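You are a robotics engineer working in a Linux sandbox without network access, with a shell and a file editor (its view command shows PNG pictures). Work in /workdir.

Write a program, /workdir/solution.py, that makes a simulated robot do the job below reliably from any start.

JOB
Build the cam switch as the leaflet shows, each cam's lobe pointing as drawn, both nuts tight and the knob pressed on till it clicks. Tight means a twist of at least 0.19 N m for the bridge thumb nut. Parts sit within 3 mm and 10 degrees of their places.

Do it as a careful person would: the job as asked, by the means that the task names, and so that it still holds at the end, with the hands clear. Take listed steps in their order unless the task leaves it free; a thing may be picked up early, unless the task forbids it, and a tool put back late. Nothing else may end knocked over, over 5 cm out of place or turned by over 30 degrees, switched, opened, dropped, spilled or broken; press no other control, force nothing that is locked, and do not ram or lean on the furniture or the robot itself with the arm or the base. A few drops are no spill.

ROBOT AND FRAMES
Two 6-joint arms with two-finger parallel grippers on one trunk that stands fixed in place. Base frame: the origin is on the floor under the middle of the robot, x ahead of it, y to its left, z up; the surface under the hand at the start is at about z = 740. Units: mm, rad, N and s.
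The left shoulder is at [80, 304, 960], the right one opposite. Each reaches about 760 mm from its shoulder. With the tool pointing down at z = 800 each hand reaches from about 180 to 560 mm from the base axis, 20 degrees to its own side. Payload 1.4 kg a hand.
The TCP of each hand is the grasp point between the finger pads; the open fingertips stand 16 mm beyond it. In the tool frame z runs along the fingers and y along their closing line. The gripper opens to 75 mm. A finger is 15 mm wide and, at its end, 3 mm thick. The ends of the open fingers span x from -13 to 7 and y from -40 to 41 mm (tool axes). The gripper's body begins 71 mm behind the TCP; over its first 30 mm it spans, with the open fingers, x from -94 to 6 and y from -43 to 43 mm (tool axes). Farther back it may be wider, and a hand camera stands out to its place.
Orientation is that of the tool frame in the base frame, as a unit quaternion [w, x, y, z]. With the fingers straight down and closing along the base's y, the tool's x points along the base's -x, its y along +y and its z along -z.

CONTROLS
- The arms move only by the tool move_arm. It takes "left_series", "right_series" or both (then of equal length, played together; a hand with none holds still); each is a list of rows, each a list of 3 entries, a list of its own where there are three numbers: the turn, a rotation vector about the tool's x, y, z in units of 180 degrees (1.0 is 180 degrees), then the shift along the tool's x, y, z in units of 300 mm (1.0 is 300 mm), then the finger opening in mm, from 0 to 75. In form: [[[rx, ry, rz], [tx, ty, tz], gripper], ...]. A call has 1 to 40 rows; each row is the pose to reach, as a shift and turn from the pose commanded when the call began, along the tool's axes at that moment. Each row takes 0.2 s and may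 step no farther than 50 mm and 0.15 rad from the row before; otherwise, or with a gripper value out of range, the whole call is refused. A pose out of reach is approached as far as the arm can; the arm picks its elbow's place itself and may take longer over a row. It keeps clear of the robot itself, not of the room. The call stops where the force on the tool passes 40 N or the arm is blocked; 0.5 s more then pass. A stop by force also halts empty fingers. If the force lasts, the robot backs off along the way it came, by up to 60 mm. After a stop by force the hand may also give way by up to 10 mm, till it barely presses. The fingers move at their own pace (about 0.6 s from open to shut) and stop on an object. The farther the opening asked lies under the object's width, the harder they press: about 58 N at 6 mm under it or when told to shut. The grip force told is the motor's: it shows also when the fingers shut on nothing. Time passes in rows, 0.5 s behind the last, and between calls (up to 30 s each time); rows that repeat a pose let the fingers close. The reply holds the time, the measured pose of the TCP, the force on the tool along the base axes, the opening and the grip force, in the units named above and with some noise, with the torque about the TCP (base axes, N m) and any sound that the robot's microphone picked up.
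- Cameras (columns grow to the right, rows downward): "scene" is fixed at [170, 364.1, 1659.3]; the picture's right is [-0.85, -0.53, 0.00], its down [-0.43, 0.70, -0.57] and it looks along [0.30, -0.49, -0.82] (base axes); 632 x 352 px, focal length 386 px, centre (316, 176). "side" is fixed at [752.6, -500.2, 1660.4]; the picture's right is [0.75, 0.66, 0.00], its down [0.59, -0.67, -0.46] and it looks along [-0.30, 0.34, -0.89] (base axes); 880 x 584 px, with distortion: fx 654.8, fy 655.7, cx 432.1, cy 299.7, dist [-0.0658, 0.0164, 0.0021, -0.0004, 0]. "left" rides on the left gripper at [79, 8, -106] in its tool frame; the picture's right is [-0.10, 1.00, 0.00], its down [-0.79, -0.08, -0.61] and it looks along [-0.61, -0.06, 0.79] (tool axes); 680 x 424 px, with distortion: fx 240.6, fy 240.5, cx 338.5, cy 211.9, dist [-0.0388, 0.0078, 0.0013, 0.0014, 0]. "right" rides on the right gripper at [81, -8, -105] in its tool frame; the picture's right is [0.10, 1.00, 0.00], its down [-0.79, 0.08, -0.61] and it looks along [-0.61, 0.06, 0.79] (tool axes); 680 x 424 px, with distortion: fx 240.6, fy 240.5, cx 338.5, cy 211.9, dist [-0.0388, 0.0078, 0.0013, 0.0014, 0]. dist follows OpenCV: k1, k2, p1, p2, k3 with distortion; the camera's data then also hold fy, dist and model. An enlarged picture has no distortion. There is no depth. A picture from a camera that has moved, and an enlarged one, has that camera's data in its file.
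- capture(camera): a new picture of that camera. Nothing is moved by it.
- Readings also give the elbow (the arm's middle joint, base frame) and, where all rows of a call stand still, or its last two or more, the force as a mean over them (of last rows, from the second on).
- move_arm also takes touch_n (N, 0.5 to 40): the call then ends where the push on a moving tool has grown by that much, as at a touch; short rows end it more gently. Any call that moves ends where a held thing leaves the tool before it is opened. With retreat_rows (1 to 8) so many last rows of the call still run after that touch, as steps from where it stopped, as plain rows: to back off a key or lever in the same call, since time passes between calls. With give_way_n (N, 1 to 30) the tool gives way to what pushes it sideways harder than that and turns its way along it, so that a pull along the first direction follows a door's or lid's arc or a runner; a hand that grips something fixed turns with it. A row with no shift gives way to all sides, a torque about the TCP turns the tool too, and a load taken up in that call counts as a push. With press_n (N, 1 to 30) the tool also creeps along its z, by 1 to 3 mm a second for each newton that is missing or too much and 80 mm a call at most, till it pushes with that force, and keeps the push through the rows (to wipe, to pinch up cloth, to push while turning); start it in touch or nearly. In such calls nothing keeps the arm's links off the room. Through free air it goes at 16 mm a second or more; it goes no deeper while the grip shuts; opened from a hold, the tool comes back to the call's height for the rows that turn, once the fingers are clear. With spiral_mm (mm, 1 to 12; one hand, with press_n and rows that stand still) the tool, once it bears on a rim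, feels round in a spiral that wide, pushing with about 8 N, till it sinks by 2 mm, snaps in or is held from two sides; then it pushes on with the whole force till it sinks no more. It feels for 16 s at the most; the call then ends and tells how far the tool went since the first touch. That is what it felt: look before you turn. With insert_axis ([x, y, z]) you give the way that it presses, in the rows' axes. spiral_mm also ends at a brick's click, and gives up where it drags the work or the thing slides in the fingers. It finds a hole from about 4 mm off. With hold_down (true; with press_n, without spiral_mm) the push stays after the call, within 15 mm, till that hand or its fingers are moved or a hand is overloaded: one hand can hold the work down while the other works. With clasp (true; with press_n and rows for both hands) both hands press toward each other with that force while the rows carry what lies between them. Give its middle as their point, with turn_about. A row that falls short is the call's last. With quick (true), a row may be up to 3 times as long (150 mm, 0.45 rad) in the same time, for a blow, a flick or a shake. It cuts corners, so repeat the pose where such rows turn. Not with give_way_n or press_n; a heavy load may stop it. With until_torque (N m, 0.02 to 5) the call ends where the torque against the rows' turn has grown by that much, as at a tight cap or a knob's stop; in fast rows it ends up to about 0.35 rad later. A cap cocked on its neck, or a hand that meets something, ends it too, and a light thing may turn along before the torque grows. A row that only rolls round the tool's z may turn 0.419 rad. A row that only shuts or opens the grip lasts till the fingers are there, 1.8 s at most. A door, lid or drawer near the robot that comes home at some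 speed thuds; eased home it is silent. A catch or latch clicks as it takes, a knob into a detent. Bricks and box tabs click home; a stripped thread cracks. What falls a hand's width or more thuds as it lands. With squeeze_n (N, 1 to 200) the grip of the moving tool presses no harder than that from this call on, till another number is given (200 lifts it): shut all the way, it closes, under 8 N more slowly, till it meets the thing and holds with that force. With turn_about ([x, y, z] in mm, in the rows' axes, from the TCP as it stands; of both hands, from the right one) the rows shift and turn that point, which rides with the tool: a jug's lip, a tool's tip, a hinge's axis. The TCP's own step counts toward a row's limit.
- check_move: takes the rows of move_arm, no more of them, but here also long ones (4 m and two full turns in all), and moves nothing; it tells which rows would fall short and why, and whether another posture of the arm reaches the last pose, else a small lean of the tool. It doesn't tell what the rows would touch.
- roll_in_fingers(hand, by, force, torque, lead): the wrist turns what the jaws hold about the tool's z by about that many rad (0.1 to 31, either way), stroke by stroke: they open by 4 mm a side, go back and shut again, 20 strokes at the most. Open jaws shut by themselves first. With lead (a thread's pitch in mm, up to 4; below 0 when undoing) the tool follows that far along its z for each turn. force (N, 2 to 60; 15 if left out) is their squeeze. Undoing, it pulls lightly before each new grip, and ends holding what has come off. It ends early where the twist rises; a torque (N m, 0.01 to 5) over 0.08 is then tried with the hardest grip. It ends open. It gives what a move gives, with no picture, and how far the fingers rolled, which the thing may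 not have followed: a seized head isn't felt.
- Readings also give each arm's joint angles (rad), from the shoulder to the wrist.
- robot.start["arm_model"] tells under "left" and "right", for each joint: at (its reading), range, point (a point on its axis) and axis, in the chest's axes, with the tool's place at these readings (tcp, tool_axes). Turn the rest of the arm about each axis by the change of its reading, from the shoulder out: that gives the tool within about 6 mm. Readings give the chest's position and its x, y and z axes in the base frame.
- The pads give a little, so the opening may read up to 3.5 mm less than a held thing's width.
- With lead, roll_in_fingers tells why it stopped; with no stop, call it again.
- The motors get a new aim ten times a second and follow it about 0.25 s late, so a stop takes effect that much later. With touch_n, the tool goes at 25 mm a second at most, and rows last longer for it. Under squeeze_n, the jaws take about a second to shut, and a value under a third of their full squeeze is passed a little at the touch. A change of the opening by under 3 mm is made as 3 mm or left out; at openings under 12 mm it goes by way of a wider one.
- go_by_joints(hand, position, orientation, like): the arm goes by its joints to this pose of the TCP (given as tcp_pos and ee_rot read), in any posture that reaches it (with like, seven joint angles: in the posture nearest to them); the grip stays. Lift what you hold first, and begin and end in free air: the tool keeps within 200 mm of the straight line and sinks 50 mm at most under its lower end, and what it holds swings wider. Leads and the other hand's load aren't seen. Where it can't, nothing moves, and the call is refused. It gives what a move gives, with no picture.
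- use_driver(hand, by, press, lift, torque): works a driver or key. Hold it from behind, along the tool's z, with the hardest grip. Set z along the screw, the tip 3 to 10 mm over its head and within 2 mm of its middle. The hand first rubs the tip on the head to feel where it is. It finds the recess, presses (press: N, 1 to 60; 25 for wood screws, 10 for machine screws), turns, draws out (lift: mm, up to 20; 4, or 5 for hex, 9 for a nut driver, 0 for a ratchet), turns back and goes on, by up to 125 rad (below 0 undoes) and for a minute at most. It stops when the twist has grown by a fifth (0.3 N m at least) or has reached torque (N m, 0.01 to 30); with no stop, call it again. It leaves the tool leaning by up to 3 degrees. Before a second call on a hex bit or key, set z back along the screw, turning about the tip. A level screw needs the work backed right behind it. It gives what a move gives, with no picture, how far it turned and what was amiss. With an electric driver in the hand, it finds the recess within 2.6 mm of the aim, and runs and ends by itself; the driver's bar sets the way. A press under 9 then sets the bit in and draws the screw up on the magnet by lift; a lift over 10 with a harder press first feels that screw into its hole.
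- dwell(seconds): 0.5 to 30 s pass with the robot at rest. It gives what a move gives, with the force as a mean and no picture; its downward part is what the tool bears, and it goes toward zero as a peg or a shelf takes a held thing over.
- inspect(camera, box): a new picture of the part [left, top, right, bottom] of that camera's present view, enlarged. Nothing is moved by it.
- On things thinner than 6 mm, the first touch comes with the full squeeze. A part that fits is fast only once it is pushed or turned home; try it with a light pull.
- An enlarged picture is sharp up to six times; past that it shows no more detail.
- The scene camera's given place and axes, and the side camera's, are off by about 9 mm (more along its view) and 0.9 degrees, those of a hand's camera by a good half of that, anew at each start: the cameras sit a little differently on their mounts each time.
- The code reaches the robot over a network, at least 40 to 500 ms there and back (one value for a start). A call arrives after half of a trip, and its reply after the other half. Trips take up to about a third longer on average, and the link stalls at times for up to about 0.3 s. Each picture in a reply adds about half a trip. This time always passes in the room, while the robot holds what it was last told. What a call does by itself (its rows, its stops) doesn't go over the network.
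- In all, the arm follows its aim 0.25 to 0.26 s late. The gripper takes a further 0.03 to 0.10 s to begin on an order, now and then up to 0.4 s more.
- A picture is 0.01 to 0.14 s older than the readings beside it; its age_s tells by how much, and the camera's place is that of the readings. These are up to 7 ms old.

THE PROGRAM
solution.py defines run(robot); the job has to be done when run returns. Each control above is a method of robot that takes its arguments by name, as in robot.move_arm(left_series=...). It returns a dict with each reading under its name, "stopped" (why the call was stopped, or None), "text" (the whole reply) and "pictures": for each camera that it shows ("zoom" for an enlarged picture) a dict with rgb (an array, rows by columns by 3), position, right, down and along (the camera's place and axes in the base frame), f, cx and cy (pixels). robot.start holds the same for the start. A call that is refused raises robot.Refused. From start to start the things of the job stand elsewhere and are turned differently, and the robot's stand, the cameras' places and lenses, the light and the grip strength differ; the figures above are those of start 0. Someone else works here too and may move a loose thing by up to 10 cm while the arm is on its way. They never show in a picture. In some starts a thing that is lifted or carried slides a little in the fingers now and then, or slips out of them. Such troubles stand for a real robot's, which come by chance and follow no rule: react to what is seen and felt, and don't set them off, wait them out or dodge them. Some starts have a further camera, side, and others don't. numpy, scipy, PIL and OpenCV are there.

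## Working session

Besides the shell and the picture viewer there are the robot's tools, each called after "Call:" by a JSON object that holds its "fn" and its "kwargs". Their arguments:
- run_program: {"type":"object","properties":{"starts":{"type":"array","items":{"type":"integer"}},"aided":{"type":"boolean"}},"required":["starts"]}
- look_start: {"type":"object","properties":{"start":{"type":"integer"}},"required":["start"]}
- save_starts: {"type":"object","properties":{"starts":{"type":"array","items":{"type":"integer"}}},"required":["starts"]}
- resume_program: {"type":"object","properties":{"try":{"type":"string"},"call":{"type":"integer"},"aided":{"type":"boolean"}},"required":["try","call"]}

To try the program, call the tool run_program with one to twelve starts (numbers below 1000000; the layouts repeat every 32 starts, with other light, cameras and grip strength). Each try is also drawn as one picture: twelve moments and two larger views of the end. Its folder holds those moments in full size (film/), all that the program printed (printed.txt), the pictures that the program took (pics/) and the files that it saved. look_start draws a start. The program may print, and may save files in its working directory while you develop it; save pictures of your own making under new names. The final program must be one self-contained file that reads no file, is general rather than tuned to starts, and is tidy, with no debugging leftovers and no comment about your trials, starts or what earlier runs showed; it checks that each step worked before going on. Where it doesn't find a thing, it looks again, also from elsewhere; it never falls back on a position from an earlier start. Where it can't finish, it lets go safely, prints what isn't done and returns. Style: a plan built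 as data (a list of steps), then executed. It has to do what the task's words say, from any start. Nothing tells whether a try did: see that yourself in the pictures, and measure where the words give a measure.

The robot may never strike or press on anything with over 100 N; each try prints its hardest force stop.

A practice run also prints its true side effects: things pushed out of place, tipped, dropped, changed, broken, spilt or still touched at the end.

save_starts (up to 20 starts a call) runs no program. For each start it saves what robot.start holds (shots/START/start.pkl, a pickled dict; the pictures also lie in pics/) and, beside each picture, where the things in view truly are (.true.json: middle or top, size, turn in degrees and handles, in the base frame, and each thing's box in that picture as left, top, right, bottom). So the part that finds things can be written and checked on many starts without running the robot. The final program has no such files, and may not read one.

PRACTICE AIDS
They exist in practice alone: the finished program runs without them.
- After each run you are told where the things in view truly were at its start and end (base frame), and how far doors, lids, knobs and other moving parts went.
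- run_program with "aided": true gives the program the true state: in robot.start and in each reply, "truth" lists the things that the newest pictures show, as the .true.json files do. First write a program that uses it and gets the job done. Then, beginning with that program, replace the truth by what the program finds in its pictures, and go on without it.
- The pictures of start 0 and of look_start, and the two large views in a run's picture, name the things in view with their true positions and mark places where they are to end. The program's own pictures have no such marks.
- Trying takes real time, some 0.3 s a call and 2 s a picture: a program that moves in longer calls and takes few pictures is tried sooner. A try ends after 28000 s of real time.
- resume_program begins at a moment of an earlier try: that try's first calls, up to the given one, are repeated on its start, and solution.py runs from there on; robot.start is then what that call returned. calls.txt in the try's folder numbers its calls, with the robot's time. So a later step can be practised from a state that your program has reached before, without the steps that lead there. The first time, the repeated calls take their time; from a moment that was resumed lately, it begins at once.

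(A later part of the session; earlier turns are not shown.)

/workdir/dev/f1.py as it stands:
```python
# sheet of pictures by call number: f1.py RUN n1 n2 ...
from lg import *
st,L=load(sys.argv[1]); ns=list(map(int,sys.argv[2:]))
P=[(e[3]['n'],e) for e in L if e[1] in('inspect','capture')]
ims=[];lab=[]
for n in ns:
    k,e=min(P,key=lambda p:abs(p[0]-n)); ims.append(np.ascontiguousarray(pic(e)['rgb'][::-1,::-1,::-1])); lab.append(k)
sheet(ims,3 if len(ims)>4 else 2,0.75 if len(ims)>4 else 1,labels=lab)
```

```bash
cd /workdir; awk '/=== step 1 /,/=== step 2 /' runs/018_start15/trace.txt | grep -v -e lineup -e ' base' | cut -c1-100 | head -40; cd dev; python3 f1.py 018_start15 $(awk '/=== step 1 /,/=== step 2 /' ../runs/018_start15/trace.txt | grep -E 'entered|SEATED| grip' | sed 's/\[\([0-9]*\) .*/\1/' | uniq | tail -6)
```

```text
[102 146] === step 1 switch
[105 154] spot switch [446.34 193.24 753.  ] 0.8 True
[105 154] fetch switch right [np.float64(2.64), np.float64(1.37)] [448.54 192.32 742.39] 1.2 36.73 4
[108 164] again 0.78 [-0.97 -1.54  7.2 ] [-0.47 -0.81 -1.01]
[110 167] again 0.79 [-0.78  0.19  0.2 ] [ 0.19 -0.02  0.09]
[111 170] sunk 5.68 [1.2  0.76 1.05]
[112 172] sunk 1.05 [ 0.16  0.33 -1.44]
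[113 173] closed 27.1 49.5
[115 176]  grip 0.7 27.1 [ 0.06  0.1  -0.13] [ 0.25  0.17 -0.55]
[115 176] route 1 right 0.94 0.96 2.85
[118 180]  grip 0.71 27.1 [-4.04  0.1  -5.53] [ -0.28 -24.73   0.61]
[118 180] gap 7.52 [-1.25  4.68] [  0.76 -24.78   0.07]
[122 185]  grip 0.73 27.1 [-0.03  0.06 -0.01] [ 0.02 -0.02 -0.43]
[122 185] gap 7.69 [-2.27  2.11] [  0.22 -24.28  -0.22]
[125 187]  grip 0.73 27.1 [ 0.08 -0.07  0.01] [-0.    0.01  0.44]
[125 187] gap 7.72 [-0.61  1.75] [  0.39 -24.73   0.56]
[127 190]  grip 0.7 27.1 [ 0.04 -0.4   0.02] [0.08 0.02 1.98]
[127 190] entered [ 0.35 -1.9  -5.15] [ -1.3  -25.05   2.78]
[128 193] slide [-2.04  0.12 52.57] [-0.48  2.31  0.31]
[129 193]  grip 0.63 27.1 [6.79 0.07 3.24] [ 0.29 23.94 -2.92]
[130 196] slide [-4.16  7.59 52.32] [1.74 1.59 0.16]
[131 198] slide [-4.1   7.25 51.83] [1.68 1.55 0.27]
[132 198]  grip 0.69 27.1 [0.47 0.15 0.15] [ 0.74 -0.32 -1.54]
[133 201] slide [-2.9   7.58 52.8 ] [ 1.66  0.99 -0.67]
[134 201]  grip 0.67 27.1 [ 0.18 -0.01  0.06] [ 0.01 -0.08 -0.09]
[139 205] SEATED 1 0.14 [-3.61 -0.08 -3.94] [ 5.34  2.68 -2.53]
[139 205] === step 2 red cam
```

View /workdir/v/m.png

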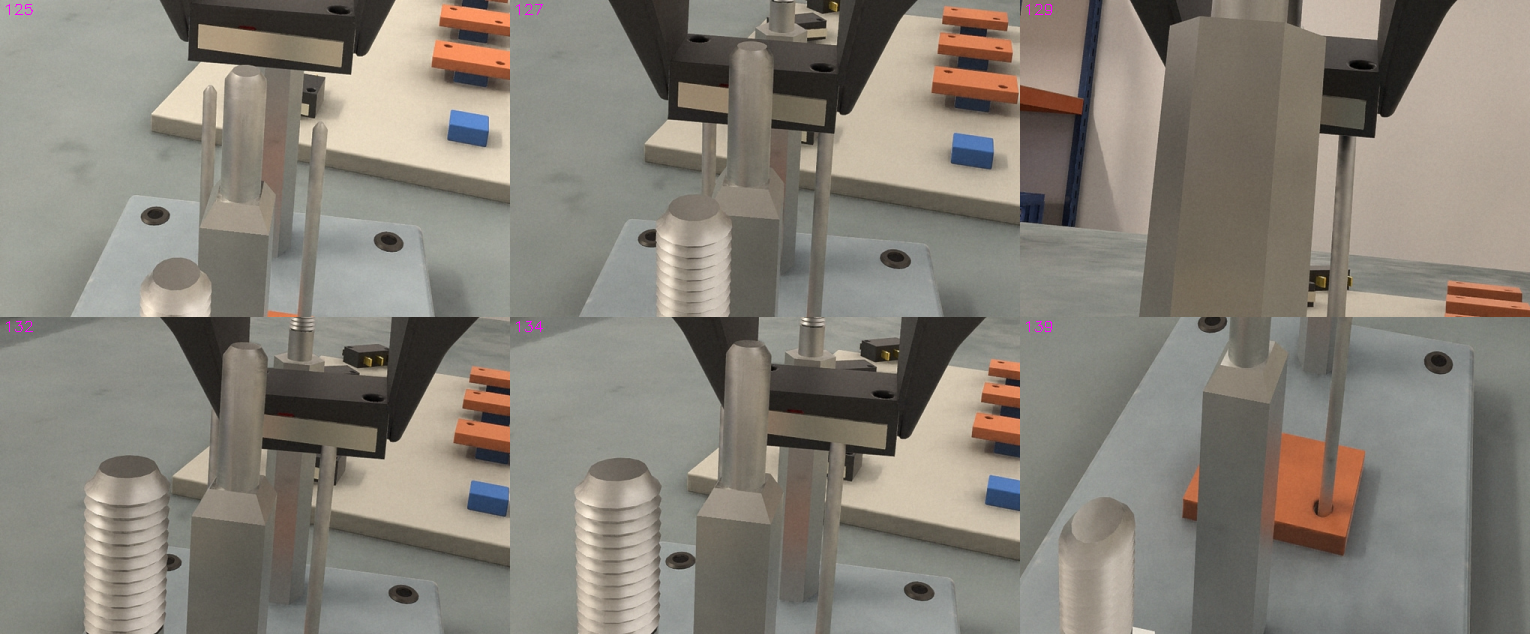

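```bash
cd /workdir && wc -l src/*.py && cat src/10_geom.py src/20_vision.py
```

```text
  113 src/10_geom.py
  240 src/20_vision.py
  137 src/25_shapes.py
   82 src/27_kinds.py
   57 src/30_chain.py
  228 src/40_hand.py
  102 src/50_calib.py
  121 src/60_find.py
  162 src/70_grips.py
  247 src/80_build.py
   39 src/90_plan.py
 1528 total
"""Builds the cam switch with the two hand cameras as its only eyes.

Parts are found by fitting their edges, taken with a grip that also suits their seat (by way of
a rest on the table where no such grip is in reach), measured in the hand and steered onto their
posts by sight. Lengths are in mm; poses are 4 x 4 matrices; angles are in rad unless a name or
a helper (rx, ry, rz) says degrees.
"""
from dataclasses import dataclass
from functools import cache, cached_property
from itertools import combinations, product

import cv2
import numpy as np
from scipy import ndimage
from scipy.optimize import least_squares
from scipy.spatial import ConvexHull
from scipy.spatial.transform import Rotation

TABLE = 740.0
UP = np.array([0.0, 0.0, 1.0])
norm = np.linalg.norm


class Trouble(Exception):
    """Something did not go as planned; the step may be tried again."""


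# ---------------------------------------------------------------- poses

def turn(vector):
    return cv2.Rodrigues(np.asarray(vector, float))[0]


def turn_of(R):
    return Rotation.from_matrix(R[:3, :3]).as_rotvec()


def spin(axis, angle):
    """Turns about the x, y or z axis (0, 1, 2), one for each angle."""
    R = np.zeros(np.shape(angle) + (3, 3))
    i, j = (axis + 1) % 3, (axis + 2) % 3
    R[..., axis, axis] = 1
    R[..., i, i] = R[..., j, j] = np.cos(angle)
    R[..., j, i] = np.sin(angle)
    R[..., i, j] = -np.sin(angle)
    return R


def rx(degrees):
    return spin(0, np.radians(degrees))


def ry(degrees):
    return spin(1, np.radians(degrees))


def rz(degrees):
    return spin(2, np.radians(degrees))


def pose(p=(0, 0, 0), R=np.eye(3)):
    T = np.zeros(np.broadcast_shapes(np.shape(p)[:-1], np.shape(R)[:-2]) + (4, 4))
    T[..., :3, :3], T[..., :3, 3], T[..., 3, 3] = R, p, 1
    return T


def inv(T):
    return np.linalg.inv(T)


def at(T, points):
    return np.asarray(points, float) @ T[:3, :3].T + T[:3, 3]


def shifted(T, by):
    return pose(T[..., :3, 3] + by, T[..., :3, :3])


def about(point, R):
    """The motion that turns by R about a point."""
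    return pose(point - R @ point, R)


def blend(A, B, share):
    return pose(A[:3, 3] + share * (B[:3, 3] - A[:3, 3]), A[:3, :3] @ turn(share * turn_of(inv(A) @ B)))


def unit(v):
    return v / max(norm(v), 1e-9)


def degrees_between(a, b):
    return np.degrees(np.arccos(np.clip(unit(a) @ unit(b), -1, 1)))


def lean(tools):
    """Degrees by which the fingers are off straight down."""
    return np.degrees(np.arccos(np.clip(-tools[..., 2, 2], -1, 1)))


def heading(v):
    return np.degrees(np.arctan2(v[1], v[0]))


def wrapped(degrees):
    return (degrees + 180) % 360 - 180


def pointing(yaw, tilt):
    """Tool axes with a level closing line; the fingers point down and by tilt toward yaw."""
    return rz(yaw) @ ry(180 - tilt)


# ---------------------------------------------------------------- seeing

GOOD_FIT = 0.5
DIRECTIONS = 8  # edge directions told apart in the coarse search


def ring(radius, count, centre=(0, 0), start=0):
    angle = np.radians(start + np.arange(count) * 360 / count)
    return centre + radius * np.c_[np.cos(angle), np.sin(angle)]


def rect(length, width, centre=(0, 0)):
    return np.array([[-1, -1], [1, -1], [1, 1], [-1, 1]]) * [length / 2, width / 2] + centre


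def level(outline, z):
    return np.c_[outline, np.full(len(outline), z)]


class Shape:
    """Weighted edge points to look for, and convex solids that hide things or stand in the way."""

    def __init__(self):
        self.edge = np.zeros((0, 7))  # place, direction, weight
        self.cones = []
        self.planes = np.zeros((0, 4))
        self.first = []
        self.pieces = []
        self.corners = np.zeros((0, 3))

    def line(self, a, b, weight, count):
        if weight:
            self.edge = np.vstack([self.edge, self.dots(a, b, weight, count)])

    @staticmethod
    def dots(a, b, weight, count):
        a, b = np.array(a, float), np.array(b, float)
        share = 0.05 + 0.9 * (np.arange(count) + 0.5) / count
        return np.c_[a + np.outer(share, b - a), np.tile([*unit(b - a), weight], (count, 1))]

    def circle(self, centre, z, radius, weight, count, span=(0, 360)):
        angle = np.radians(span[0] + (np.arange(count) + 0.5) / count * (span[1] - span[0]))
        c, s = np.cos(angle), np.sin(angle)
        self.edge = np.vstack([self.edge, np.c_[level(centre + radius * np.c_[c, s], z), -s, c, 0 * s, weight + 0 * s]])

    def outline(self, corners, weight, count):
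        for a, b in zip(corners, np.roll(corners, 1, 0)):
            self.line(a, b, weight, count)

    def solid(self, *corners):
        corners = np.vstack(corners)
        self.first.append(len(self.planes))
        self.planes = np.vstack([self.planes, np.unique(ConvexHull(corners).equations.round(4), axis=0)])
        self.pieces.append(corners)
        self.corners = np.vstack(self.pieces)

    def prism(self, foot, top, weights, counts):
        """Weights are for the top, side and foot edges; counts for the level and the side edges."""
        self.solid(foot, top)
        self.outline(top, weights[0], counts[0])
        self.outline(foot, weights[2], counts[0])
        for a, b in zip(foot, top):
            self.line(a, b, weights[1], counts[1])

    def cone(self, centre, z0, r0, z1, r1, weight=0, count=0):
        self.solid(level(ring(r0, 16, centre), z0), level(ring(r1, 16, centre), z1))
        if weight:
            self.cones.append((np.array(centre), z0, r0, z1, r1, weight, count))

    def edges(self, eye):
        """The fixed edges and the outlines of the round faces as seen from the eye."""
        edges = [self.edge]
        for centre, z0, r0, z1, r1, weight, count in self.cones:
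            toward = eye[:2] - centre
            cosine = (r0 + (r1 - r0) * (eye[2] - z0) / (z1 - z0)) / max(norm(toward), 1e-6)
            for side in (-1, 1) if abs(cosine) < 1 else ():
                angle = np.arctan2(toward[1], toward[0]) + side * np.arccos(cosine)
                out = np.array([np.cos(angle), np.sin(angle)])
                edges.append(self.dots([*centre + r0 * out, z0], [*centre + r1 * out, z1], weight, count))
        return np.vstack(edges)

    def crossings(self, starts, ways, margin):
        """Where lines enter and leave each solid, grown by a margin."""
        rate = np.atleast_2d(ways) @ self.planes[:, :3].T
        rate[np.abs(rate) < 1e-9] = 1e-9
        cross = (margin - starts @ self.planes[:, :3].T - self.planes[:, 3]) / rate
        return (np.maximum.reduceat(np.where(rate < 0, cross, -np.inf), self.first, axis=1),
                np.minimum.reduceat(np.where(rate > 0, cross, np.inf), self.first, axis=1))

    def hides(self, eye, points, margin):
        enter, leave = self.crossings(eye, points - eye, margin)
        return ((enter < leave) & (enter < 1) & (leave > 0)).any(1)

    def samples(self, shares, cell):
        """Points on the solids, at most one in a cell of that size, the highest first."""
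        points = np.array([a + share * (b - a) for corners in self.pieces for a, b in combinations(corners, 2)
                           for share in np.linspace(0, 1, shares)])
        points = np.vstack([self.corners, points])
        points = points[np.argsort(-points[:, 2], kind="stable")]
        return points[np.unique(np.floor(points / cell), axis=0, return_index=True)[1]]


class View:
    """An undistorted picture and the pose of the camera that took it."""

    def __init__(self, picture, camera):
        self.camera, self.f = camera, picture["f"]
        self.centre = np.array([picture["cx"], picture["cy"]]) - 0.5
        self.rgb = picture["rgb"]
        self.image = cv2.GaussianBlur(self.rgb.astype(np.float32), (0, 0), 0.8)
        self.size = np.array(self.rgb.shape[1::-1])

    def project(self, local):
        return local[..., :2] / np.maximum(local[..., 2:], 1e-3) * self.f + self.centre

    def pixel(self, points):
        return self.project(at(inv(self.camera), points))

    def ray(self, pixel):
        return unit(self.camera[:3, :3] @ [*(pixel - self.centre) / self.f, 1])

    def inside(self, pixels, border=3):
        return ((pixels > border) & (pixels < self.size - 1 - border)).all(-1)

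    def visible(self, shape, T, screens=()):
        """Edge points in sight, their weights, pixels and normals. Screens are (shape, pose) pairs."""
        M = inv(self.camera) @ T
        eye = inv(M)[:3, 3]
        edge = shape.edges(eye)
        local = at(M, edge[:, :3])
        edge = edge[(local[:, 2] > 20) & self.inside(self.project(local))]
        if shape.first:
            edge = edge[~shape.hides(eye, edge[:, :3], -0.15)]
        for screen, S in screens:
            edge = edge[~screen.hides(at(inv(S), self.camera[:3, 3]), at(inv(S) @ T, edge[:, :3]), 0.7)]
        local = at(M, edge[:, :3])
        pixels = self.project(local)
        along = self.project(local + 0.1 * edge[:, 3:6] @ M[:3, :3].T) - pixels
        length = norm(along, axis=1)
        keep = length > 0.012 * self.f / local[:, 2]
        normals = along[keep, ::-1] / length[keep, None] * [-1, 1]
        return edge[keep, :3], edge[keep, 6], pixels[keep], normals

    def edges_near(self, pixels, normals, reach):
        """The three strongest edges along each normal: their offsets and how sure they are."""
        steps = np.arange(-reach - 2, reach + 3)
        profile = 0
        for aside in (-1.5, 0, 1.5):
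            grid = (pixels + aside * normals[:, ::-1] * [1, -1])[:, None] + steps[:, None] * normals[:, None]
            profile = profile + cv2.remap(self.image, grid.astype(np.float32), None, cv2.INTER_LINEAR,
                                          borderMode=cv2.BORDER_REPLICATE) / 3
        slope = np.sqrt(((profile[:, 2:] - profile[:, :-2]) ** 2).mean(2)) / 2
        a, b, c = slope[:, :-2], slope[:, 1:-1], slope[:, 2:]
        strength = np.where((b > a) & (b >= c), b, 0)
        offset = steps[2:-2] + 0.5 * (a - c) / np.minimum(a - 2 * b + c, -1e-6) * (strength > 0)
        best = np.argsort(-strength, axis=1)[:, :3]
        strength = np.take_along_axis(strength, best, 1)
        sure = strength ** 2 / (strength ** 2 + 1.5 ** 2) * np.sqrt(strength / (strength[:, :1] + 1e-6))
        return np.take_along_axis(offset, best, 1), sure

    def edge_maps(self, shrink):
        """For each direction, how much more edge there is at a pixel than round it."""
        image = 16 * np.sqrt(cv2.resize(self.image, None, fx=1 / shrink, fy=1 / shrink, interpolation=cv2.INTER_AREA) + 4)
        gx, gy = cv2.Sobel(image, -1, 1, 0) / 8, cv2.Sobel(image, -1, 0, 1) / 8
        a, b = (gx * gx - gy * gy).mean(2), 2 * (gx * gy).mean(2)
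        strength, angle = np.hypot(a, b), np.arctan2(b, a)
        maps = []
        for k in range(DIRECTIONS):
            edge = strength / (strength + 1.5 ** 2) * np.maximum(np.cos(angle - 2 * np.pi * k / DIRECTIONS), 0) ** 2
            edge = (edge + cv2.dilate(edge, np.ones((3, 3), np.uint8))) / 2
            maps.append(edge - 0.6 * cv2.blur(edge, (13, 13)))
        return np.array(maps, np.float32)


def search(shape, guesses, view, radius, shrink=2, screens=()):
    """Slides each guessed pose over the picture by up to radius pixels; gives them back best first."""
    r = int(radius / shrink)
    maps = np.pad(view.edge_maps(shrink), ((0, 0), (r + 1, r + 1), (r + 1, r + 1)))
    found = []
    for T in guesses:
        _, weights, pixels, normals = view.visible(shape, T, screens)
        if len(weights) < 12:
            continue
        bins = np.round(np.arctan2(normals[:, 1], normals[:, 0]) / np.pi * DIRECTIONS).astype(int) % DIRECTIONS
        votes = np.zeros((2 * r + 1, 2 * r + 1), np.float32)
        for k, (x, y), weight in zip(bins, ((pixels + 0.5) / shrink).astype(int) + 1, weights.astype(np.float32)):
            votes += weight * maps[k, y:y + 2 * r + 1, x:x + 2 * r + 1]
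        y, x = np.unravel_index(votes.argmax(), votes.shape)
        was, now = view.ray(pixels.mean(0)), view.ray(pixels.mean(0) + np.array([x - r, y - r]) * shrink)
        found.append((votes[y, x] / (weights.sum() + 10), about(view.camera[:3, 3], turn(np.cross(was, now))) @ T))
    return [T for _, T in sorted(found, key=lambda item: -item[0])]


def best_of(shape, guesses, view, radius, shrink, screens, count):
    fits = [fit([(shape, view)], T, (12, 6, 3, 3), screens) for T in search(shape, guesses, view, radius, shrink, screens)[:count]]
    return max(fits, key=lambda found: found[1], default=(guesses[0], 0))


def track(shape, views, T, radius, screens, turns=(np.eye(3),), spread=None):
    """Finds a thing again within so many mm of a pose, or of that pose turned about its origin."""
    pixels = radius * views[0].f / norm(T[:3, 3] - views[0].camera[:3, 3])
    guesses = search(shape, [T @ pose(R=R) for R in turns], views[0], pixels, 3, screens)[:3]
    fits = [fit([(shape, view) for view in views], guess, (12, 6, 3, 3), screens, spread) for guess in [T, *guesses]]
    return max(fits, key=lambda found: found[1])


def fit(sights, T, reaches=(12, 6, 3), screens=(), spread=None):
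    """Pulls a pose onto the edges in (shape, view) pairs. Gives the pose and the share of edges met.

    With spread (mm and degrees along and about the shape's axes) the first guess counts as a measurement."""
    guess, score = T, 0
    trust = np.zeros(6) if spread is None else 1 / (np.array(spread) * np.r_[1, 1, 1, np.radians([1, 1, 1])]) ** 2
    for reach in reaches:
        matches = []
        for shape, view in sights:
            points, weights, pixels, normals = view.visible(shape, T, screens)
            if len(points) > 2:
                offsets, sure = view.edges_near(pixels, normals, reach)
                matches.append((view, points, weights, normals, (pixels * normals).sum(1)[:, None] + offsets, sure))
        if not matches:
            return T, 0
        for sigma in np.maximum(reach * np.array([0.6, 0.4, 0.28, 0.2, 0.2]), 0.6):
            back = inv(T) @ guess
            H, g, met, total = np.diag(trust), trust * np.r_[back[:3, 3], turn_of(back)], 0, 5
            for view, points, weights, normals, targets, sure in matches:
                M = inv(view.camera) @ T
                local = at(M, points)
                miss = targets - (view.project(local) * normals).sum(1)[:, None]
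                pull = sure / (1 + (miss / sigma) ** 2) ** 2
                pick = np.arange(len(miss)), pull.argmax(1)
                slide = np.c_[normals, -(normals * local[:, :2]).sum(1) / local[:, 2]] * view.f / local[:, 2:] @ M[:3, :3]
                J = np.c_[slide, np.cross(points, slide)]
                w = pull[pick] * weights / sigma ** 2
                H, g = H + J.T @ (J * w[:, None]), g + J.T @ (w * miss[pick])
                met, total = met + weights @ (sure[pick] * np.exp(-miss[pick] ** 2 / 2)), total + weights.sum()
            step = np.linalg.solve(H + np.diag([0.02] * 3 + [30] * 3), g)
            T, score = T @ pose(step[:3], turn(step[3:])), met / total
    return T, score
```

```bash
cd /workdir && cat src/25_shapes.py src/27_kinds.py src/30_chain.py
```

```text
# ---------------------------------------------------------------- shapes
# The base's frame lies on the table under the plate's middle, x toward the shaft. Each part's
# frame lies in its underside, z up when it is seated.

PLATE_TOP = 11.85
STUDS = [(-56, 0), (56, 0)]
SHAFT = (13, 0)
PIN_CENTRE = (-17, 0)
PIN_OFFSETS = np.array([(-5.15, -11.1), (5.15, 11.1)])
PIN_TIP, SHOULDER, SHAFT_TIP, STUD_TIP = 73.5, 75, 94, 95
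AXIS = (0, 0)


def base_shape():
    shape = Shape()
    plate = rect(142.9, 82.9)
    shape.prism(level(plate, 0), level(plate, PLATE_TOP), (0.3, 0.1, 0.1), (20, 2))
    for screw in rect(124, 64):
        shape.circle(screw, 12.55, 4, 1.5, 16)
        shape.circle(screw, 12.55, 1.9, 0.7, 10)
    for stud in STUDS:
        hexagon = ring(6.03, 6, stud, 30)
        shape.prism(level(hexagon, PLATE_TOP), level(hexagon, SHOULDER), (1, 0.6, 0.3), (2, 12))
        shape.cone(stud, SHOULDER, 2.9, STUD_TIP - 1.2, 2.9, 0.7, 6)
        shape.cone(stud, STUD_TIP - 1.2, 2.9, STUD_TIP, 2)
        shape.circle(stud, STUD_TIP, 2, 1, 12)
        shape.circle(stud, SHOULDER, 2.9, 0.3, 8)
    square = rect(10.03, 10.03, SHAFT)
    shape.prism(level(square, PLATE_TOP), level(square, 71), (1, 0.6, 0.3), (3, 12))
    shape.prism(level(square, 71), level(rect(5.9, 5.9, SHAFT), 74.9), (0.5, 1, 0), (2, 2))
    shape.cone(SHAFT, 74.9, 2.98, SHAFT_TIP - 1.5, 2.98, 1, 6)
    shape.cone(SHAFT, SHAFT_TIP - 1.5, 2.98, SHAFT_TIP, 2)
    shape.circle(SHAFT, SHAFT_TIP, 2, 1, 12)
    for pin in PIN_CENTRE + PIN_OFFSETS:
        shape.cone(pin, PLATE_TOP, 1.35, PIN_TIP - 1.3, 1.35, 1, 14)
        shape.cone(pin, PIN_TIP - 1.3, 1.35, PIN_TIP, 0.45, 0.5, 1)
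        shape.circle(pin, PIN_TIP, 0.45, 0.4, 6)
        shape.circle(pin, PLATE_TOP, 1.35, 0.3, 6)
    shape.outline([(x, -42.1, 6.2 + z) for x, z in rect(68.8, 6.2)], 0.6, 6)  # the label
    return shape


def barrier_shape():
    shape = Shape()
    shape.prism(level(rect(20, 34), 0), level(rect(20, 34), 5), (1, 0.5, 0.7), (10, 2))
    for hole, z in product(PIN_OFFSETS, (0, 5)):
        shape.circle(hole, z, 1.86, 1, 12)
    return shape


def switch_shape():
    shape = Shape()
    shape.prism(level(rect(15.8, 27.7), 0), level(rect(15.8, 27.7), 10.15), (1, 1, 0.7), (10, 4))
    for hole, z in product(PIN_OFFSETS, (0, 10.15)):
        shape.circle(hole, z, 1.88, 0.7, 12)
    for y in (-9, 0, 9):  # terminals
        for aside, z in ((0.3, 7.4), (-0.3, 7.4), (0, 2.1)):
            shape.line((-8.3, y + aside, z), (-15, y + aside, z), 0.7, 4)
        shape.line((-15, y, 2.1), (-15, y, 7.4), 0.7, 2)
    for z in (4.1, 7.25):  # lever
        shape.line((8.65, -12, z), (11.54, 12, z), 0.5, 10)
    shape.line((11.54, 12, 4.1), (11.54, 12, 7.25), 0.5, 2)
    return shape


def cam_shape():
    shape = Shape()
    shape.cone(AXIS, 0, 15, 12.1, 15, 1, 5)
    shape.cone(AXIS, 12.1, 10.05, 14.93, 10.05, 0.5, 1)
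    shape.circle(AXIS, 0, 15.01, 0.8, 32, (35, 325))
    shape.circle(AXIS, 12.1, 14.8, 1, 32, (35, 325))
    shape.circle(AXIS, 12.1, 10.05, 0.3, 16)
    shape.circle(AXIS, 14.93, 10.05, 0.7, 24)
    lobe = [(12.7, -8.35), (20.11, -4.62), (22.19, -2.07), (22.19, 2.07), (20.11, 4.62), (12.7, 8.35)]
    foot, top = level(lobe, 0), level(lobe, 12.1)
    shape.solid(foot, top)
    for k, count in enumerate((5, 2, 2, 2, 5)):
        shape.line(foot[k], foot[k + 1], 1, count)
        shape.line(top[k], top[k + 1], 1.3, count)
        shape.line(foot[k], top[k], 0.3 * (k > 0), 3)
    for z in (0, 14.93):
        shape.outline(level(rect(10.71, 10.71), z), 1.3, 6)
    return shape


def bridge_shape():
    shape = Shape()
    shape.prism(level(rect(135.7, 29.7), 0), level(rect(135.7, 29.7), 7.7), (1, 0.5, 0.6), (18, 2))
    for hole, z in product(STUDS + [SHAFT], (0, 7.7)):
        shape.circle(hole, z, 3.6, 1.2, 12)
    return shape


def nut_shape():
    shape = Shape()
    shape.cone(AXIS, 0, 7.6, 4.8, 7.6, 1, 3)
    shape.cone(AXIS, 4.8, 12.2, 13.7, 12.2, 1, 5)
    shape.cone(AXIS, 13.7, 12.2, 14.3, 11.6)
    for z, radius, weight, count in ((0, 7.6, 1, 20), (4.8, 7.6, 0.4, 16), (4.8, 12.2, 1, 32), (13.7, 12.2, 0.5, 32),
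                                     (14.3, 11.6, 0.7, 32), (0, 3.1, 1, 12), (14.3, 3.1, 1, 12)):
        shape.circle(AXIS, z, radius, weight, count)
    return shape


def knob_shape():
    shape = Shape()
    shape.cone(AXIS, 0, 11, 17, 11, 1, 8)
    shape.cone(AXIS, 17, 11, 18, 10)
    for z, radius, weight, count in ((0, 11, 1, 32), (17, 11, 0.8, 32), (18, 10, 0.5, 32), (0, 3.1, 1, 12)):
        shape.circle(AXIS, z, radius, weight, count)
    return shape


@cache
def gripper_shape(opening, with_camera=False):
    """Fingers and body in the tool frame; the edges are those that the hand's camera sees."""
    shape = Shape()
    sections = [(16, -5, 3), (-11.4, -31.5, 7.1), (-36, -55, 17), (-52, -94, 23), (-71, -94, 30)]  # z, back, thickness
    for side in (-1, 1):
        def on(x, depth, z):
            return x, side * (opening / 2 + depth), z
        for pair in zip(sections, sections[1:]):
            shape.solid([on(x, depth, z) for z, back, thick in pair for x in (back, 7) for depth in (0, thick)])
        shape.line(on(7, 3.04, 13.5), on(7, 7.08, -9.44), 1, 12)
        shape.line(on(7, 7.08, -11.44), on(7.42, 16.58, -35), 1, 12)
        shape.line(on(6.4, 0.5, 15.4), on(6.4, 2, 15.4), 2, 3)
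        shape.line(on(3, 0.1, 14.56), on(-0.95, 0.1, 14.56), opening > 45, 6)
        shape.line(on(-4.95, 0.1, 14), on(-22, 0.1, -5), opening > 45, 12)
    shape.solid(level(rect(100, 86, (-44, 0)), -71), level(rect(100, 86, (-44, 0)), -170))
    if with_camera:
        shape.solid([(x, y, z) for x, z in ((6, -106), (72, -98), (98, -114), (90, -136), (6, -136)) for y in (-22, 22)])
    return shape


BASE = base_shape()


# ---------------------------------------------------------------- the kinds of parts

PAD = np.array([1.5, 0, 10.5])  # the middle of the pads' ends in the tool frame
ROLLS = np.arange(0, 360, 6)
ALONG_X, ALONG_Y, ALONG_Z = rz(90), rz(0), rx(90)  # frames whose y is a closing line
ROUND = rz(np.arange(0, 360, 15))


@dataclass(frozen=True, eq=False)
class Kind:
    name: str
    shape: Shape
    tone: tuple  # brightness, red against blue and green against both, as logarithms relative to the table's
    tolerance: tuple
    area: float  # as seen from above
    jaws: list  # (middle, closing line, width, half the height of the gripped faces, cost)
    spins: np.ndarray  # poses in its own frame that look and serve alike
    faces: list  # (turn, degrees by which it may be off and still drop onto that face)

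    @cached_property
    def middle(self):
        return (self.shape.corners.min(0) + self.shape.corners.max(0)) / 2

    @property
    def round(self):
        return len(self.spins) > 2

    @cached_property
    def radius(self):
        return norm(self.shape.corners - self.middle, axis=1).max()

    @cached_property
    def grips(self):
        """Tool poses in the part's frame, by jaw, side and roll."""
        return np.array([pose(middle) @ pose(R=line @ side @ ry(ROLLS)) @ pose(-PAD)
                         for middle, line, *_ in self.jaws for side in rz([0, 180])])

    @cached_property
    def jaw_data(self):
        """Width, half height and cost, in step with the grips."""
        return np.repeat([jaw[2:] for jaw in self.jaws], 2, axis=0).T[..., None]

    def lowest(self, T):
        return at(T, self.shape.corners)[:, 2].min()

    def foot(self, T):
        return np.r_[at(T, self.middle)[:2], self.lowest(T)]

    def lying(self, place, R):
        """The pose in which it is turned by R and stands on a place."""
        T = pose(place - R @ self.middle, R)
        return shifted(T, UP * (place[2] - self.lowest(T)))


def cam_kind(colour, tone, tolerance=(0.25, 0.3, 0.12)):
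    jaws = [((3.6, 0, 6), ALONG_X, 37.2, 6, 0)] + [((0, 0, 6), rz(skew), 30, 6, abs(skew) / 200) for skew in (0, -25, 25)]
    return Kind(f"{colour} cam", cam_shape(), tone, tolerance, 900, jaws, pose(R=rz([0])), [(rx(0), 24), (rx(180), 12)])


DARK = (-0.65, 0.04, -0.03), (0.22, 0.12, 0.06)
TIPPED = [(rx(0), 24), (ry(90), 12), (ry(-90), 12), (rx(180), 24)]
BARRIER = Kind("barrier", barrier_shape(), (0.1, 0.8, -0.12), (0.25, 0.25, 0.08), 720,
               [((0, 0, 2.5), ALONG_Y, 34, 2.5, 0), ((0, 0, 2.5), ALONG_X, 20, 2.5, 0.1)], pose(R=rz([0, 180])),
               [(rx(0), 24), (rx(180), 24)])
SWITCH = Kind("switch", switch_shape(), *DARK, 600,
              [((0, 0, 5), ALONG_Y, 27.7, 5, 0), ((-2.5, 0, 5), ALONG_X, 25, 3, 4)] + [((0, 0, 5), rz(skew), 32, 5, 2.5) for skew in (-25, 25)], pose(R=rz([0])),
              [(rx(0), 24), (rx(180), 24)])
RED_CAM = cam_kind("red", (-0.23, 1.0, -0.48))
YELLOW_CAM = cam_kind("yellow", (0, 1.32, 0.44))
BLUE_CAM = cam_kind("blue", (-0.21, -0.94, -0.12))
WHITE_CAM = cam_kind("white", (0.52, 0.09, -0.01), (0.08, 0.06, 0.04))
BRIDGE = Kind("bridge", bridge_shape(), (0.42, 0.04, -0.04), (0.13, 0.035, 0.04), 4000,
              [((x, 0, 3.85), ALONG_Y, 29.7, 3.85, cost) for x, cost in ((-12, 0), (-33, 0.6), (33, 0.6))]
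              + [((0, 0, 3.85), rz(skew), 44, 3.85, 2.5) for skew in (-32, 32)],
              pose([(0, 0, 0), (0, 0, 7.7)], rx([0, 180])), [(rx(0), 12)])
NUT = Kind("thumb nut", nut_shape(), (0.05, 1.1, 0.3), (0.35, 0.35, 0.12), 560,
           [((0, 0, 10), ALONG_Y, 24.4, 4, 0), ((0, 0, 7.2), ALONG_Z, 14.3, 5, 0.5)], pose(R=ROUND),
           TIPPED + [(ry(47), 0), (ry(-47), 0)])
KNOB = Kind("knob", knob_shape(), *DARK, 600,
            [((0, 0, 11), ALONG_Y, 22, 6, 0), ((0, 0, 9), ALONG_Z, 18, 7, 0.5)], pose(R=ROUND), TIPPED)


# ---------------------------------------------------------------- arms

MOVING_JOINTS = [0, 1, 3, 4, 5, 6]
LEAST_ELBOW = np.radians(40)  # the readings stray far from the truth on a straighter arm


class Chain:
    """Closed-form kinematics. The joints are swing, shoulder, elbow, pitch, yaw and roll."""

    def __init__(self, start, side):
        model = start["arm_model"][side]
        chest = pose(start["chest position"], np.array(start["chest axes"]).T)
        upright = np.array([0, 0, 0, 0, np.pi / 2, 0])
        motion, points = chest, []
        for joint, angle in zip(MOVING_JOINTS, upright):
            point, axis = np.array(model["point"][joint]), unit(np.array(model["axis"][joint]))
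            points.append(at(motion, point))
            motion = motion @ about(point, turn(axis * (angle - model["at"][joint])))
        swing, shoulder, elbow, pitch, yaw, roll = points
        wrist = np.array([roll[0], swing[1], yaw[2]])
        self.foot = np.array([swing[0], swing[1], 0])
        self.shoulder = (shoulder - self.foot)[[0, 2]]
        self.links = np.array([norm(elbow - shoulder), norm(pitch - elbow), wrist[2] - pitch[2]])
        self.crook = np.arctan2(elbow[0] - pitch[0], pitch[2] - elbow[2])
        self.tool = at(motion, model["tcp"]) - wrist
        self.limit = np.abs(np.array(model["range"])[MOVING_JOINTS] - upright[:, None]).min(1)

    def forward(self, q):
        lean = np.cumsum(q[..., 1:4], -1) - [0, self.crook, 0]
        out, up = self.shoulder[0] + np.sin(lean) @ self.links, self.shoulder[1] + np.cos(lean) @ self.links
        R = spin(2, q[..., 0]) @ spin(1, lean[..., 2]) @ spin(0, q[..., 4]) @ spin(2, q[..., 5])
        wrist = np.stack([out * np.cos(q[..., 0]), out * np.sin(q[..., 0]), up], -1)
        return pose(self.foot + wrist + R @ self.tool, R)

    def stretch(self, q):
        return self.links[0] * np.sin(q[1]) + self.links[1] * np.sin(q[1] + q[2] - self.crook)

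    def joints(self, T):
        """The joint angles for poses; beyond reach the elbow comes out straight."""
        x, y, z = np.moveaxis(T[..., :3, 3] - T[..., :3, :3] @ self.tool - self.foot, -1, 0)
        swing = np.arctan2(y, x)
        R = spin(2, -swing) @ T[..., :3, :3]
        lean = np.arctan2(R[..., 0, 2], R[..., 2, 2]) % (2 * np.pi)
        upper, fore, hand = self.links
        out = np.hypot(x, y) - self.shoulder[0] - hand * np.sin(lean)
        up = z - self.shoulder[1] - hand * np.cos(lean)
        bend = np.arccos(np.clip((out ** 2 + up ** 2 - upper ** 2 - fore ** 2) / (2 * upper * fore), -1, 1))
        shoulder = np.arctan2(out, up) - np.arctan2(fore * np.sin(bend), upper + fore * np.cos(bend))
        elbow = bend + self.crook
        return np.stack([swing, shoulder, elbow, lean - shoulder - elbow,
                         -np.arcsin(np.clip(R[..., 1, 2], -1, 1)), np.arctan2(R[..., 1, 0], R[..., 1, 1])], -1)

    def slack(self, q):
        """The least angle left to any joint's end."""
        room = self.limit - np.abs(q) - 0.09
        room[..., 2] = np.minimum(q[..., 2] - LEAST_ELBOW, 2.5 - q[..., 2])
        return room.min(-1)
```

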